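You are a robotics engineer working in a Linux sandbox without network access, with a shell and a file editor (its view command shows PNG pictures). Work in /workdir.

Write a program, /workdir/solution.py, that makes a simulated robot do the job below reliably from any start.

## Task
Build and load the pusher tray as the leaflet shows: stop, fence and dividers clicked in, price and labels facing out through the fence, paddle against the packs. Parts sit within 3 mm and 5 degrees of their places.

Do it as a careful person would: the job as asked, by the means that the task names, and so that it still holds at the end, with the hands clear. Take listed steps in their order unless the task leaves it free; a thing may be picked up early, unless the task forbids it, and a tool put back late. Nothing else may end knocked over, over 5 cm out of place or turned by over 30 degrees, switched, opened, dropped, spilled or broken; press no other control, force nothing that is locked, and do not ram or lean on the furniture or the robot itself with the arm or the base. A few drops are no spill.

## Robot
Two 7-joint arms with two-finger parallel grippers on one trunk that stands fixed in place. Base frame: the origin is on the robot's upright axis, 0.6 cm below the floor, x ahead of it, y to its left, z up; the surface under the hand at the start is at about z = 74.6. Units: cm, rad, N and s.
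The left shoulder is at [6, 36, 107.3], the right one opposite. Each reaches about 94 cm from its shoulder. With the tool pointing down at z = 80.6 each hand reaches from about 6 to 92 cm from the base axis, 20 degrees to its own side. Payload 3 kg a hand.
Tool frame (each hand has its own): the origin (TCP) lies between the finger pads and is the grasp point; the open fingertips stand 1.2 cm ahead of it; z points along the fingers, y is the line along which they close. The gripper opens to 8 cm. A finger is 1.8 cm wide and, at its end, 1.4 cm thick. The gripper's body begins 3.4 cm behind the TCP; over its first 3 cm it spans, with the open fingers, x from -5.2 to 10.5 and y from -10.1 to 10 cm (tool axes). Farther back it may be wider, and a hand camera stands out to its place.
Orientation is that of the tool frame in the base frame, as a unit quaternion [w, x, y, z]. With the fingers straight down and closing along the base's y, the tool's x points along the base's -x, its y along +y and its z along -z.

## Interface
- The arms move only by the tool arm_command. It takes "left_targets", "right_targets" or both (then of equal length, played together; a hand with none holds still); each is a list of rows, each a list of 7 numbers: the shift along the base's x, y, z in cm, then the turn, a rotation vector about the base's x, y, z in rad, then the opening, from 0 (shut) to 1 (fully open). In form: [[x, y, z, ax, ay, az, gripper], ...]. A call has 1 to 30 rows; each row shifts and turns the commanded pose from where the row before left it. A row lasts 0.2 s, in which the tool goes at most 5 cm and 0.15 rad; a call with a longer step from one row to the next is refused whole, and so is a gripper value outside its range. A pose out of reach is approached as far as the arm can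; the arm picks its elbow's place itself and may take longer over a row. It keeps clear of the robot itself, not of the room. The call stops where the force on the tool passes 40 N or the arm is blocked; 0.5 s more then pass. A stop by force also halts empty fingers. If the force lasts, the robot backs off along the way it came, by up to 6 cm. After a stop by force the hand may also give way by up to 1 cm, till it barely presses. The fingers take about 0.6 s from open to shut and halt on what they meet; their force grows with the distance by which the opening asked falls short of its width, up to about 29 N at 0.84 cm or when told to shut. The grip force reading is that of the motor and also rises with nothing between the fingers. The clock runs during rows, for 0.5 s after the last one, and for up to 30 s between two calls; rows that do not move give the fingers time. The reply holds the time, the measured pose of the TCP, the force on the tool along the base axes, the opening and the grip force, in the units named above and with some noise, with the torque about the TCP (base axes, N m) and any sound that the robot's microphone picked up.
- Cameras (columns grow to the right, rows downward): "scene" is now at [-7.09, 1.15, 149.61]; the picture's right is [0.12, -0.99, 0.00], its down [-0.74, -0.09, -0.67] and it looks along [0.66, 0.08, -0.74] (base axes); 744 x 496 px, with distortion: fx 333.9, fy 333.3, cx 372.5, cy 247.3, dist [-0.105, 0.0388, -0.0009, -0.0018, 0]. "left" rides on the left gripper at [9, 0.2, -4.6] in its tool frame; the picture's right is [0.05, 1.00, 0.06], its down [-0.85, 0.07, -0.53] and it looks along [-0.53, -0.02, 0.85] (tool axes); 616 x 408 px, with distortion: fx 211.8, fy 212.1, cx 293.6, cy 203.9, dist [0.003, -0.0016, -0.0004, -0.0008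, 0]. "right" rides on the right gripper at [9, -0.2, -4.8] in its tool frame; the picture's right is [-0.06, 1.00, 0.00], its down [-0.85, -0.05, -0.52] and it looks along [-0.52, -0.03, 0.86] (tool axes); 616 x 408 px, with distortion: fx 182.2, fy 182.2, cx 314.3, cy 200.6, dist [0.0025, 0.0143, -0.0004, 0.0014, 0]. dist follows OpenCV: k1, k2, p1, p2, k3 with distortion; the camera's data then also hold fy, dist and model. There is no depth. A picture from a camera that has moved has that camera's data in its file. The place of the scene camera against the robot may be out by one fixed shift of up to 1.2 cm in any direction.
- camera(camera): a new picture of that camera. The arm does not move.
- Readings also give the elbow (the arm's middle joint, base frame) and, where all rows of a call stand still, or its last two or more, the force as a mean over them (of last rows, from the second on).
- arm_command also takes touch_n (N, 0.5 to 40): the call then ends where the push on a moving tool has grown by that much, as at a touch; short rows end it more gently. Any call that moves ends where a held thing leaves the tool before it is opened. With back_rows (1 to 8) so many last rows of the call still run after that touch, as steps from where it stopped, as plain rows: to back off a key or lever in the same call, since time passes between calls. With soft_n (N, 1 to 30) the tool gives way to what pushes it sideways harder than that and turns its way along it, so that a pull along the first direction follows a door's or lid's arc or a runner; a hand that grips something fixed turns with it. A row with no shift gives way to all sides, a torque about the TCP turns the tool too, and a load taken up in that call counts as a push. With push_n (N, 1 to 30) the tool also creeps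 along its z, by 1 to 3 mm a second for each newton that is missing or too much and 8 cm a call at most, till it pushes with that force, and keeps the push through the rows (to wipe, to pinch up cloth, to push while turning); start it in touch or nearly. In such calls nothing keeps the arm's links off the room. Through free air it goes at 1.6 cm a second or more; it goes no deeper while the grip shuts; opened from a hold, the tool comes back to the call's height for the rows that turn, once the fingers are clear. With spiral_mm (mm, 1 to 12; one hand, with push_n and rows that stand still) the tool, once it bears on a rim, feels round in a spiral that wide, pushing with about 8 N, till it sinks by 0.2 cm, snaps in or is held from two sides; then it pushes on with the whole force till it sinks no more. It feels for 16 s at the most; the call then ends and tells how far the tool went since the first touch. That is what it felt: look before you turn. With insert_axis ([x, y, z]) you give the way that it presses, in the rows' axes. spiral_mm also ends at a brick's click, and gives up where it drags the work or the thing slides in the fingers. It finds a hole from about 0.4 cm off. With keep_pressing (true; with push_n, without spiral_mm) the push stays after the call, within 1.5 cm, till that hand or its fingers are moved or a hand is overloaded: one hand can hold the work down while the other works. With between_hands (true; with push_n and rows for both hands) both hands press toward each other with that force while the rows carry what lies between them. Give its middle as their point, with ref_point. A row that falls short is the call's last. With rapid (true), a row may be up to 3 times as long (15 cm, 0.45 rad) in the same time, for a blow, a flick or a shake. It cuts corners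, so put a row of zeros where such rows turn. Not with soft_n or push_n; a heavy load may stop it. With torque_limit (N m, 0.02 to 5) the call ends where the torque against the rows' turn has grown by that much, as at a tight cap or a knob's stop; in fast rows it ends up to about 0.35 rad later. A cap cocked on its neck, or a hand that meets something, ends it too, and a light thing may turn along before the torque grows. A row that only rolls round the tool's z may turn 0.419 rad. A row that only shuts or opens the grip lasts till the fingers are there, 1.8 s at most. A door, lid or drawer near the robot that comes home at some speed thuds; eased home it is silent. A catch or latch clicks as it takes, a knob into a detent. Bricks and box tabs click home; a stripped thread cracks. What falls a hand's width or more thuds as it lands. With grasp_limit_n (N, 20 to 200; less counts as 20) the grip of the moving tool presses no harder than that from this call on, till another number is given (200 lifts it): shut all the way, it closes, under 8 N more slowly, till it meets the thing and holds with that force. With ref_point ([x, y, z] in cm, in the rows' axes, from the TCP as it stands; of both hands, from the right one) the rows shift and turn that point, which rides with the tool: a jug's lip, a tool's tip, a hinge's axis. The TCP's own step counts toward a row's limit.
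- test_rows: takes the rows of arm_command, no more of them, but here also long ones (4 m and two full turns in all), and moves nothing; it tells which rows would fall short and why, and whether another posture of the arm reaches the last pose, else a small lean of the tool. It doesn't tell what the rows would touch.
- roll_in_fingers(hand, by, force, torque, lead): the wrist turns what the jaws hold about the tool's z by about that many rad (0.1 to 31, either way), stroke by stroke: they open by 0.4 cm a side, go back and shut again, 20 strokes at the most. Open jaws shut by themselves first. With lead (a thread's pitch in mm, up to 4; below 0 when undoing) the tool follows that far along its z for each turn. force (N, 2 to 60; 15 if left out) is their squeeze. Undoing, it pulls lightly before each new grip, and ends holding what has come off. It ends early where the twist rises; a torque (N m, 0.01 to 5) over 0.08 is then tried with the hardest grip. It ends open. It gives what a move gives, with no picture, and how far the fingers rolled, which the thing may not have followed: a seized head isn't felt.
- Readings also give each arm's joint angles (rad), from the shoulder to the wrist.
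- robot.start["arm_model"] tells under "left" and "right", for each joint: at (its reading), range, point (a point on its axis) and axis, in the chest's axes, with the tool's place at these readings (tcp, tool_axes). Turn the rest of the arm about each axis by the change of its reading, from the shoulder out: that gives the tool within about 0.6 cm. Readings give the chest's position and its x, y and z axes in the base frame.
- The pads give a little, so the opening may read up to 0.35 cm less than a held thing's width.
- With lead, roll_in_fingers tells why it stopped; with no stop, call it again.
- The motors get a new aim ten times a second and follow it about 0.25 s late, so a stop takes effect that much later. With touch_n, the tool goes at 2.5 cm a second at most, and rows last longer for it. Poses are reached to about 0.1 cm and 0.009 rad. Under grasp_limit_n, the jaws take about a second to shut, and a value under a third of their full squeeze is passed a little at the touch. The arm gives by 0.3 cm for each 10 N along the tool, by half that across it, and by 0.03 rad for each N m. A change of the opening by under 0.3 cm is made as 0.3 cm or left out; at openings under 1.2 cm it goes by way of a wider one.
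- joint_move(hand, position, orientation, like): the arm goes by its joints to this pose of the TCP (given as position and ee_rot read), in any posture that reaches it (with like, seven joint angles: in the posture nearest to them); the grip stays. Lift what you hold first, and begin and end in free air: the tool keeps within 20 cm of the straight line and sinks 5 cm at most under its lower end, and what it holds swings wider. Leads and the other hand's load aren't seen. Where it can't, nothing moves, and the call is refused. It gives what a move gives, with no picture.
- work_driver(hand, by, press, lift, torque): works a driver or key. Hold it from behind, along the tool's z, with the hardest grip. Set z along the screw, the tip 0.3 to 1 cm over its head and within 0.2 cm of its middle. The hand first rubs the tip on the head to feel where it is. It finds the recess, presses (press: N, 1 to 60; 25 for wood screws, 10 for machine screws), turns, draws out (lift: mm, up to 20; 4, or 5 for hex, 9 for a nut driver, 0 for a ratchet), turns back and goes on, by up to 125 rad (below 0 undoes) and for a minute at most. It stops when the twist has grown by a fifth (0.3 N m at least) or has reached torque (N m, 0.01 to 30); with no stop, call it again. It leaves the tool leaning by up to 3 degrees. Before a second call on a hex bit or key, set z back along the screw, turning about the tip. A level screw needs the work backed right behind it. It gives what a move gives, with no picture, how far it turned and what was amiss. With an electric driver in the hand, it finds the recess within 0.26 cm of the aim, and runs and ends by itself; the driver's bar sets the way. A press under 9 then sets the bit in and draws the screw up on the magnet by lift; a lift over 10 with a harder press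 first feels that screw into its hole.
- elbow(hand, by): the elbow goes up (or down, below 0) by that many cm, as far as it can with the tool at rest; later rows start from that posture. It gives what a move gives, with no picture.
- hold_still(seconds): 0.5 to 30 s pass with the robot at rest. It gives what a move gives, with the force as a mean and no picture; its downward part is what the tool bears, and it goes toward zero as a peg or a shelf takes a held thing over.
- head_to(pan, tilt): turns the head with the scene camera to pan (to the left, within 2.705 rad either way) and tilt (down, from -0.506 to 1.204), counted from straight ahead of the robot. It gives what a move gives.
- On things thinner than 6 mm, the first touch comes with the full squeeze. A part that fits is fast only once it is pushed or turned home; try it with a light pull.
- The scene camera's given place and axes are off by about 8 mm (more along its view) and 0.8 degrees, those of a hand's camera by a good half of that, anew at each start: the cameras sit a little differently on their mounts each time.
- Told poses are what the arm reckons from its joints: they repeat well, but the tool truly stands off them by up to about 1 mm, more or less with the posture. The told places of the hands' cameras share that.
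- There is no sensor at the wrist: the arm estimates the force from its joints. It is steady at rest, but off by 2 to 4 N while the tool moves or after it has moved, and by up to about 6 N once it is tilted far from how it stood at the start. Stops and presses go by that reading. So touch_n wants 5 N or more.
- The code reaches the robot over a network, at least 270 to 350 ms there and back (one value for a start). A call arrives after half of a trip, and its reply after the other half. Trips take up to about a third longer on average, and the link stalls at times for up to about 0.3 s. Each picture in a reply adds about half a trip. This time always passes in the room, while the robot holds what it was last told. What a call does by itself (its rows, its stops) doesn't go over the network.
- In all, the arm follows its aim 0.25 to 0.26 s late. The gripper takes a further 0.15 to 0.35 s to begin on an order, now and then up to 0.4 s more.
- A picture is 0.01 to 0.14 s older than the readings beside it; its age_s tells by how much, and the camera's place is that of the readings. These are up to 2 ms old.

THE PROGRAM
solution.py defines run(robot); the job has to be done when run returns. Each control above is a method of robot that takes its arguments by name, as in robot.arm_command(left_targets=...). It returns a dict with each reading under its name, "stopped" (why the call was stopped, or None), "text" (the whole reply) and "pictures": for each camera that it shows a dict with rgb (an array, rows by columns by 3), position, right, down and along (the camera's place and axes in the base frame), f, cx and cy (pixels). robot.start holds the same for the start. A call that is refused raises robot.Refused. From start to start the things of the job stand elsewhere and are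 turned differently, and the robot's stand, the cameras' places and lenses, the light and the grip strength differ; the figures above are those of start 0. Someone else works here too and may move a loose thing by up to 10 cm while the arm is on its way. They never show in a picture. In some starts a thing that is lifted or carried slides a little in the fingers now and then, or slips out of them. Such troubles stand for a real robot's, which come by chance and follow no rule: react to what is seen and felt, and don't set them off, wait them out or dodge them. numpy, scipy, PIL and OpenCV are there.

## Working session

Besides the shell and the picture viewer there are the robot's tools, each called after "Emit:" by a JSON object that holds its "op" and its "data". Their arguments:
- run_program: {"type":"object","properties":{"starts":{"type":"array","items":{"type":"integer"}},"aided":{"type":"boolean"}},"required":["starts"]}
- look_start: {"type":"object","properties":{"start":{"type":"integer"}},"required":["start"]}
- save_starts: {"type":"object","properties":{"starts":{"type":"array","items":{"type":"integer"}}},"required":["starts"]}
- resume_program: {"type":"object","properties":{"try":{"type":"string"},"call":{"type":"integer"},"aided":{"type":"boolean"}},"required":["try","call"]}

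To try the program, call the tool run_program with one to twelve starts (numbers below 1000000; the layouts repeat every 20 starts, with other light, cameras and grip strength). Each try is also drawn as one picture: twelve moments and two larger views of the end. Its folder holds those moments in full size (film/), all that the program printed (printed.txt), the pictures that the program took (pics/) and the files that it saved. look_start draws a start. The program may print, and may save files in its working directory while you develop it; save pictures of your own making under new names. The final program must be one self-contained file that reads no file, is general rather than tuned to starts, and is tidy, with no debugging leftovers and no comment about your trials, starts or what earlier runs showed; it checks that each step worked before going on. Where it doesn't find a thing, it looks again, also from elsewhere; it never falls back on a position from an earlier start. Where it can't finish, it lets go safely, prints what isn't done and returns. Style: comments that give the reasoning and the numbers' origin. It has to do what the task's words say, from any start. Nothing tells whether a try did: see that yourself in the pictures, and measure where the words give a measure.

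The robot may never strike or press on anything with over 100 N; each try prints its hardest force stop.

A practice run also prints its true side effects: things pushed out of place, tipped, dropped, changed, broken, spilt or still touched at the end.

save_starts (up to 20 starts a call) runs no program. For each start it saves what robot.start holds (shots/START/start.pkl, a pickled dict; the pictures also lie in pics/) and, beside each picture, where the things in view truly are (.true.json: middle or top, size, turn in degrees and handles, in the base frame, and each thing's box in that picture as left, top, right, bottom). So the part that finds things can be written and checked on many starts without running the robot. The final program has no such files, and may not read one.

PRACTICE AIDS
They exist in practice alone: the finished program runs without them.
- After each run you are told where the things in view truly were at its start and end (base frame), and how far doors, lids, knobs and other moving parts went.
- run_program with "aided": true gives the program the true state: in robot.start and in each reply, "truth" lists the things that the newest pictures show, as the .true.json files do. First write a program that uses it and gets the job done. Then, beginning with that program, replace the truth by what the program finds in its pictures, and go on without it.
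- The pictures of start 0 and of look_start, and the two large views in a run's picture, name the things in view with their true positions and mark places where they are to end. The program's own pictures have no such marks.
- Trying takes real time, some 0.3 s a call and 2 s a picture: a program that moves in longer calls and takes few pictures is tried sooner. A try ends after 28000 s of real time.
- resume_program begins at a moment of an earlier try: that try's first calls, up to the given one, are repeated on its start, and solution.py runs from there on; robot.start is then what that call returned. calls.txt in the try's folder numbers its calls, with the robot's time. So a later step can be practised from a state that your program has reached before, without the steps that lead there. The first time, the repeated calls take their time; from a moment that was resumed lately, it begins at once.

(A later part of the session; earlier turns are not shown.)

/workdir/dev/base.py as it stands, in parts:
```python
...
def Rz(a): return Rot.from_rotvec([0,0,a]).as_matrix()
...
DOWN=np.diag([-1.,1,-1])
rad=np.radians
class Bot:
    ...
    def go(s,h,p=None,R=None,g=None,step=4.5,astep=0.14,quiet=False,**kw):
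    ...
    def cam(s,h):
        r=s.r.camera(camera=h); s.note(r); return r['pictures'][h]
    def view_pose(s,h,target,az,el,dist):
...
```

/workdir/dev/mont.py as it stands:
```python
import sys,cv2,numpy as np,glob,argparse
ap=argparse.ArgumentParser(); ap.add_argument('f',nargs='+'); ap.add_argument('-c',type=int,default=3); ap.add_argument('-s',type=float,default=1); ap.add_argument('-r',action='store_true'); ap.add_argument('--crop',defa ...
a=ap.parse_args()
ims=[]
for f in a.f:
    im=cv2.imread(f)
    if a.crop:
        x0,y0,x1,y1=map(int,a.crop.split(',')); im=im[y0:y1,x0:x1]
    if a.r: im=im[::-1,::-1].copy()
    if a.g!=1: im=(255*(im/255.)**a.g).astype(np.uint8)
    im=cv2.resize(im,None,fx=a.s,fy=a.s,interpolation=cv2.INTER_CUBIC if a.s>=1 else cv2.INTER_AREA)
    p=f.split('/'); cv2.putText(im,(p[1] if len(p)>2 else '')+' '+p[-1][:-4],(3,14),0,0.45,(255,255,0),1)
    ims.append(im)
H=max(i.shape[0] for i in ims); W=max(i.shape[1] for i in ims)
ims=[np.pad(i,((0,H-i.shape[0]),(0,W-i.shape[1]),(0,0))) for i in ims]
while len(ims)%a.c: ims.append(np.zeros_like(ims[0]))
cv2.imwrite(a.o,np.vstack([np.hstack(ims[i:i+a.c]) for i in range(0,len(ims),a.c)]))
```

View /workdir/tmp/m.png

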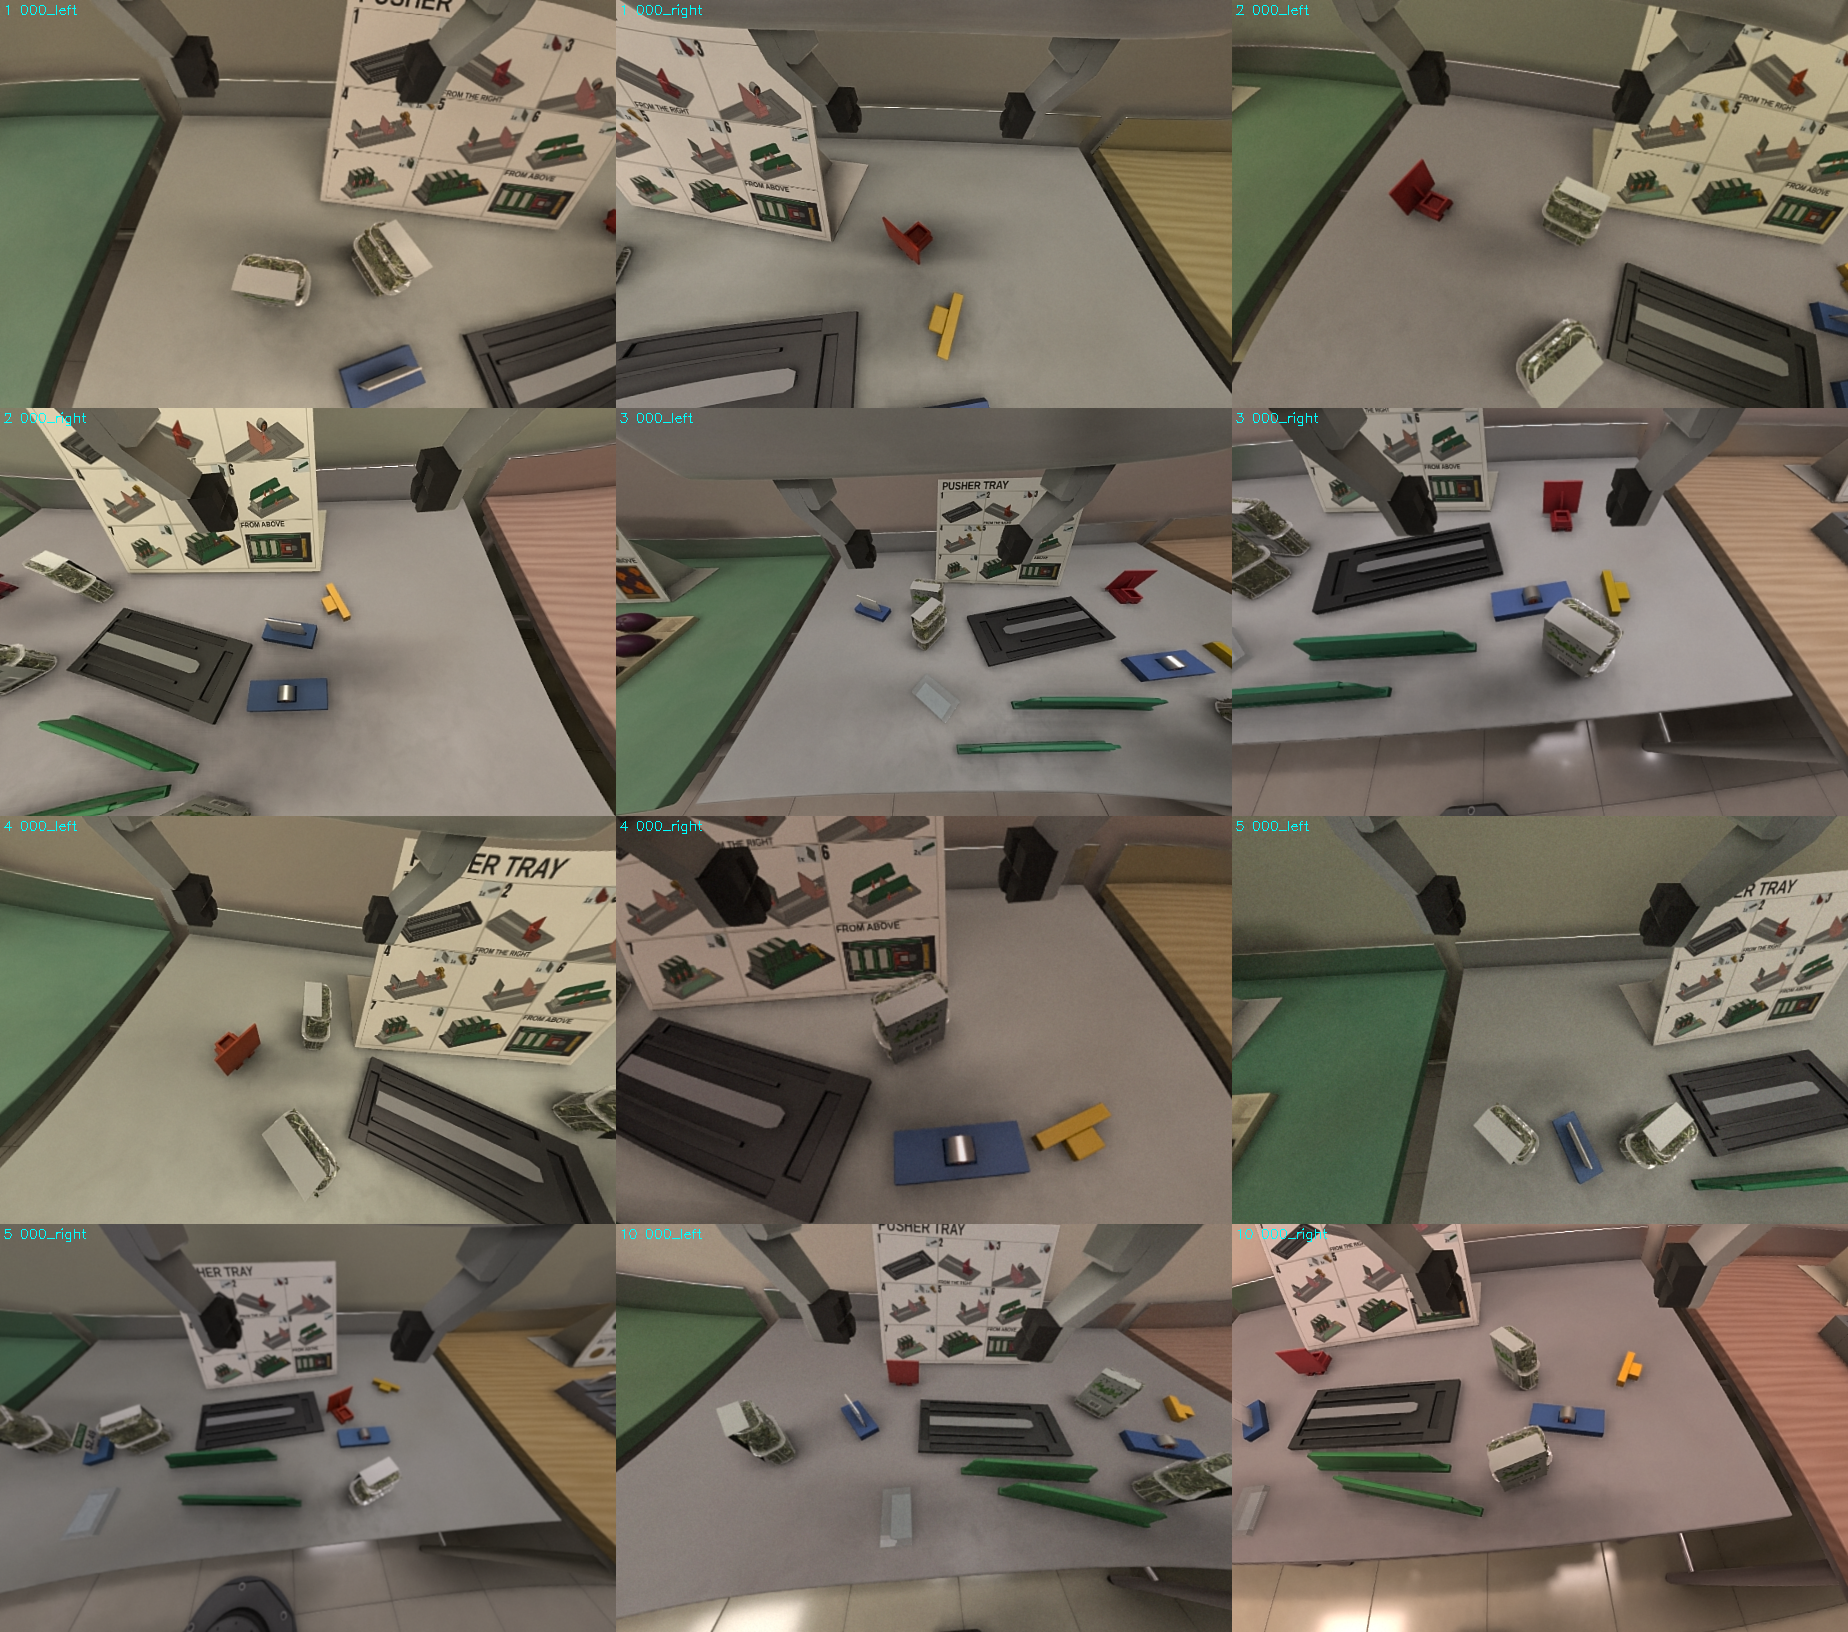

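```bash
cd /workdir && cat > dev/e2.py <<'EOF'
def run(robot):
    b=Bot(robot)
    z=73.13
    def view(h,t,az,el,d):
        p,R=b.view_pose(h,np.array(t,float),rad(az),rad(el),d)
        b.go(h,p,R); b.cam(h)
    b.go('right',[45,-45,100])
    c=np.array([70.8,6.8,85.7]); az=rad(-7)
    side=np.array([-np.sin(az),np.cos(az),0]); fw=np.array([np.cos(az),np.sin(az),0])
    view('left',c+[0,0,5],-7,30,25)
    for dz,dys in ((6.5,(12,0,-12)),(-1,(-12,0,12)),(-8,(12,0,-12))):
        for dy in dys:
            view('left',c+side*dy+[0,0,dz]+fw*dz*0.36,-7,25 if dz>-5 else 45,12 if dz>-5 else 14)
    b.go('left',[50,5,98],DOWN)
    # track
    T=np.array([44.3,-5.5,z+1.5]); u=np.array([np.cos(rad(-81)),np.sin(rad(-81)),0])
    view('left',T,9,90,20)
    for k in(-10,0,10): view('left',T+u*k,9,90,13)
    view('left',T+u*8,9,58,12)
    view('left',T-u*10,9,58,12)
    view('left',T-u*10,-81,75,15)
    view('left',T+u*8,-81,58,12)
    view('left',T+u*8,-171,58,12)
    b.go('left',[45,10,98],Rz(-1.5)@DOWN)
    F=[38.5,20,z+0.6]
    view('left',F,0,90,20)
    view('left',F,0,58,14)
    view('left',F,0,35,14)
    view('left',F,-80,58,16)
    view('left',F,-80,30,16)
    view('left',F,0,58,18)
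    view('left',F,80,45,16)
    b.go('left',[40,35,100],DOWN)
    P=[63.8,-25.8,z+2]
    view('right',P,0,90,22)
    view('right',P,-41,58,17)
    view('right',P,49,58,17)
    view('right',P,49,30,15)
    view('right',P,100,40,16)
    view('right',P,139,58,17)
    view('right',P,139,30,15)
    b.go('right',[52,-30,100],Rz(1)@DOWN)
    S=[52.4,-30.6,z+.8]
    view('right',S,73,90,14)
    view('right',S,73,40,14)
    S=[41.6,-30,z+1.5]
    view('right',S,99,90,16)
    view('right',S,99,35,14)
    view('right',S,170,50,16)
    b.go('right',[46,-25,95],Rz(1.5)@DOWN)
    view('right',T+u*8,99,58,13)
    view('right',T+u*7,99,30,13)
    b.go('right',[46,-25,98],Rz(1.5)@DOWN)
EOF
cat dev/base.py dev/e2.py > solution.py
```

```text
(no output)
```

Emit:
{"op": "run_program", "data": {"starts": [1], "aided": true}}

```text
start 1: the program ran to its end; ended at 130 s after 87 calls; force stops 0; side effects: none; picture: runs/003_start1/film.png
truly, at the start (base frame, cm): pusher track middle [44.3, -5.5, 74.1], turned -81.0 degrees; pusher paddle middle [63.8, -25.8, 76.7], turned -41.0 degrees; coil spring middle [41.6, -30.0, 75.1], turned 99.0 degrees; sprout price card middle [44.5, 21.4, 76.2], turned -74.0 degrees; slim sprout pack middle [56.7, 20.3, 77.8], turned 26.0 degrees; slim sprout pack middle [27.0, -22.2, 77.8], turned -92.0 degrees; slim sprout pack middle [54.1, 33.5, 77.8], turned -99.0 degrees; rear stop middle [52.4, -30.6, 73.9], turned 73.0 degrees; clear fence middle [38.5, 20.0, 73.7], turned 10.0 degrees; lane divider middle [27.5, -4.1, 75.8], turned -95.0 degrees; lane divider middle [32.4, -12.5, 75.8], turned -88.0 degrees; spring holder middle [41.6, -30.0, 73.9], turned -81.0 degrees; card holder middle [44.4, 21.3, 73.9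], turned -74.0 degrees; leaflet middle [74.7, 6.3, 85.7], turned -97.0 degrees
truly, at the end (base frame, cm): pusher track middle [44.3, -5.5, 74.1], turned -81.0 degrees; pusher paddle middle [63.8, -25.8, 76.7], turned -41.0 degrees; coil spring middle [41.6, -30.0, 75.1], turned 99.0 degrees; sprout price card middle [44.5, 21.4, 76.2], turned -74.0 degrees; slim sprout pack middle [56.7, 20.3, 77.8], turned 26.0 degrees; slim sprout pack middle [27.0, -22.2, 77.8], turned -92.0 degrees; slim sprout pack middle [54.1, 33.5, 77.8], turned -99.0 degrees; rear stop middle [52.4, -30.6, 73.9], turned 73.0 degrees; clear fence middle [38.5, 20.0, 73.7], turned 10.0 degrees; lane divider middle [27.5, -4.1, 75.8], turned -95.0 degrees; lane divider middle [32.4, -12.5, 75.8], turned -88.0 degrees; spring holder middle [41.6, -30.0, 73.9], turned -81.0 degrees; card holder middle [44.4, 21.3, 73.9], turned -74.0 degrees
9, 0.9, -3.0] w 8.0 0.1 stop None []
go left t 66.2 at [38.52 19.27 82.8 ] err [ 0.01 -0.02  0.09] 0.7 F [2.2, -0.6, -2.8] w 8.0 0.0 stop None []
go left t 68.3 at [37.75 23.58 81.93] err [-0.01  0.06 -0.06] 0.2 F [1.4, -0.6, -1.3] w 8.0 0.1 stop None []
go left t 72.5 at [38.12 19.81 84.5 ] err [-0.02 -0.07  0.09] 0.4 F [0.4, 0.2, -3.5] w 8.0 0.1 stop None []
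go left t 77.1 at [38.37 18.71 82.61] err [-0.01  0.05 -0.03] 0.2 F [0.9, 0.2, 0.3] w 8.0 0.0 stop None []
go left t 80.7 at [40.01 35.   99.98] err [ 0.01  0.   -0.02] 0.4 F [1.6, -1.4, -0.4] w 8.0 0.0 stop None []
go right t 83.2 at [ 68.95 -25.69  88.43] err [-0.07 -0.05  0.06] 0.2 F [1.4, -3.1, 1.0] w 8.0 0.0 stop None []
go right t 86.1 at [ 64.01 -25.66  84.85] err [ 0.06  0.05 -0.04] 0.1 F [-0.2, -0.6, 0.1] w 8.0 0.0 stop None []
go right t 89.9 at [ 63.82 -25.67  84.8 ] err [ 0.11 -0.02 -0.09] 0.2 F [0.8, -1.7, 0.3] w 8.0 0.1 stop None []
go right t 92.9 at [ 61.87 -27.67  82.8 ] err [0.03 0.13 0.03] 0.5 F [-2.0, 0.7, -0.2] w 8.0 0.1 stop None []
go right t 95.6 at [ 64.03 -28.03  83.72] err [ 0.01 -0.04 -0.06] 0.5 F [-0.4, -1.4, -0.4] w 8.0 0.0 stop None []
go right t 98.9 at [ 63.61 -26.01  84.81] err [-0.04 -0.12 -0.08] 0.5 F [1.0, -0.6, 0.8] w 8.0 0.0 stop None []
go right t 101.2 at [ 65.83 -27.77  82.81] err [ 0.03 -0.01  0.04] 0.3 F [-0.3, -2.6, 0.9] w 8.0 0.0 stop None []
go right t 104.8 at [ 51.93 -29.97  99.98] err [-0.07  0.03 -0.02] 0.1 F [-0.6, -1.4, 0.1] w 8.0 0.2 stop None []
go right t 106.6 at [ 53.81 -25.57  79.14] err [ 0.04 -0.01 -0.03] 0.1 F [1.6, -0.9, 1.5] w 8.0 0.0 stop None []
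go right t 109.4 at [ 52.04 -31.16  81.35] err [-0.01  0.03  0.05] 0.3 F [-1.1, -0.6, 0.6] w 8.0 0.1 stop None []
go right t 112.4 at [ 40.65 -24.84  81.9 ] err [0.03 0.03 0.03] 0.6 F [0.8, -1.6, 1.2] w 8.0 0.2 stop None []
go right t 115.1 at [ 41.61 -31.25  81.94] err [-0.03  0.06  0.03] 0.5 F [0.2, -0.3, -0.8] w 8.0 0.0 stop None []
go right t 118.5 at [ 42.21 -30.31  83.53] err [-0.01 -0.03 -0.  ] 0.3 F [1.5, -1.4, 0.1] w 8.0 0.1 stop None []
go right t 122.0 at [ 46.   -25.01  95.01] err [ 0.   -0.01  0.01] 0.2 F [0.1, -0.7, -0.3] w 8.0 0.0 stop None []
go right t 124.0 at [ 44.99 -11.27  80.95] err [-0.06  0.01 -0.04] 0.1 F [0.1, -1.6, 1.3] w 8.0 0.1 stop None []
go right t 126.2 at [ 45.46 -13.48  81.26] err [ 0.06  0.01 -0.01] 0.3 F [-2.1, -0.8, -0.7] w 8.0 0.1 stop None []
go right t 129.4 at [ 45.95 -24.9   97.98] err [-0.05  0.1  -0.02] 0.3 F [-1.3, -1.6, 0.4] w 8.0 0.1 stop None []
```

```bash
cd /workdir; ls runs/003_start1/pics/*.png | xargs -n1 basename | tr '\n' ' '; python3 dev/mont.py -r -c 3 -s 2 --crop 150,90,470,320 $(ls runs/003_start1/pics/*_left.png | sed -n 3,11p)
```

```text
000_left.png 000_right.png 000_scene.png 003_left.png 006_left.png 008_left.png 011_left.png 013_left.png 015_left.png 018_left.png 020_left.png 023_left.png 025_left.png 029_left.png 031_left.png 033_left.png 036_left.png 038_left.png 040_left.png 043_left.png 045_left.png 048_left.png 052_left.png 054_left.png 057_left.png 059_left.png 062_left.png 064_left.png 067_left.png 071_right.png 073_right.png 076_right.png 078_right.png 081_right.png 083_right.png 086_right.png 090_right.png 092_right.png 095_right.png 097_right.png 100_right.png 103_right.png 106_right.png 
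```

View /workdir/tmp/m.png

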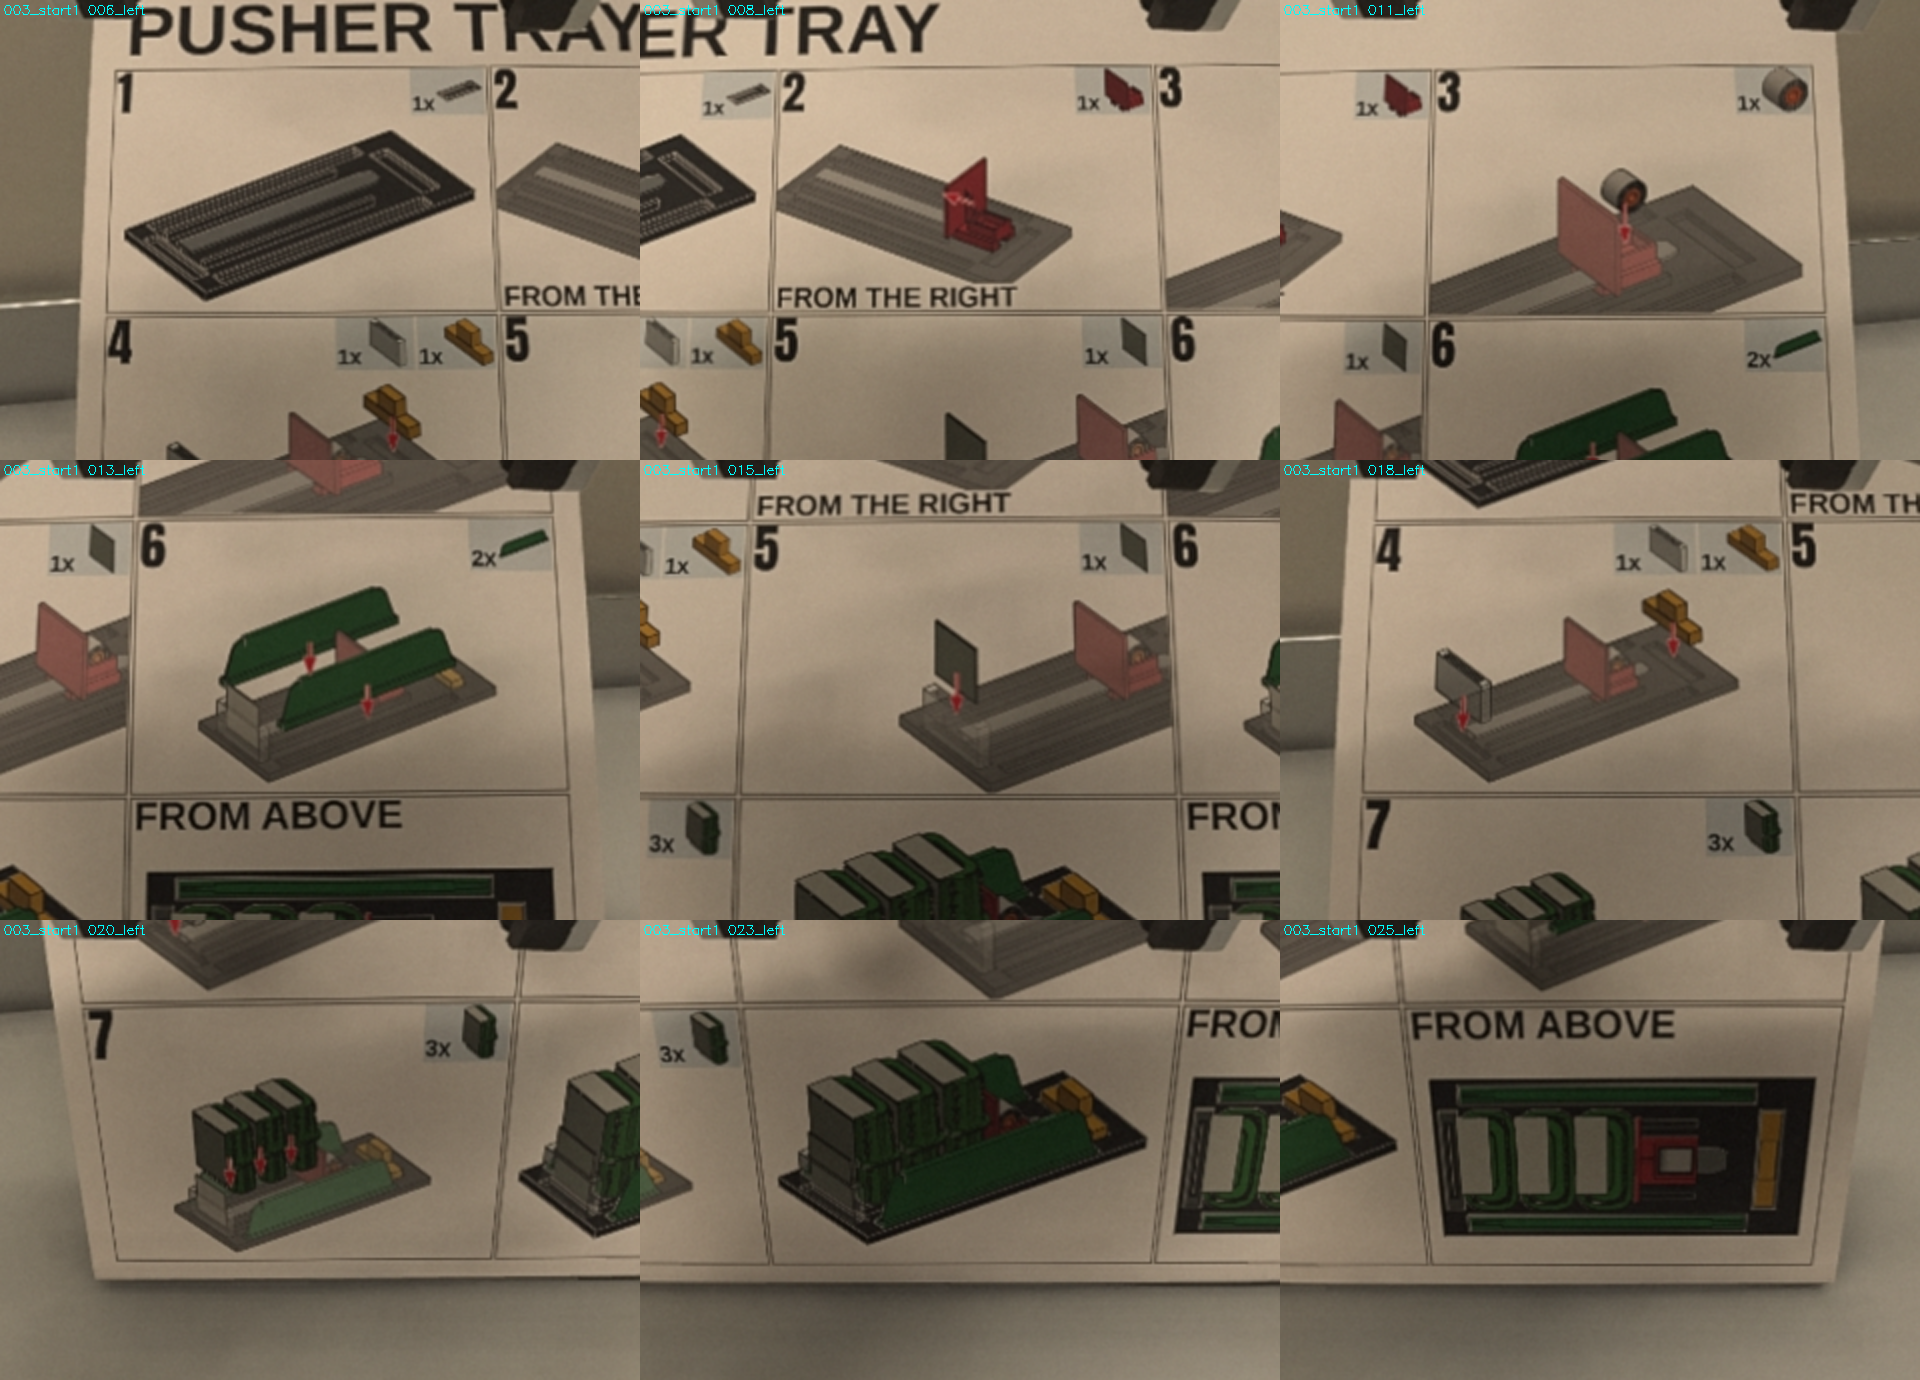

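```bash
cd /workdir && python3 dev/mont.py -r -g 0.6 -c 2 -s 1.5 runs/003_start1/pics/{029_left,031_left,036_left,038_left,040_left,106_right}.png; python3 dev/mont.py -r -g 0.8 -c 4 -s 2.2 --crop 200,110,420,300 runs/003_start1/pics/0{52,54,57,59,62,67}_left.png runs/003_start1/pics/{071,073,076,078,081,083,086,092,095,100}_right.png -o tmp/m2.png
```

```text
(no output)
```

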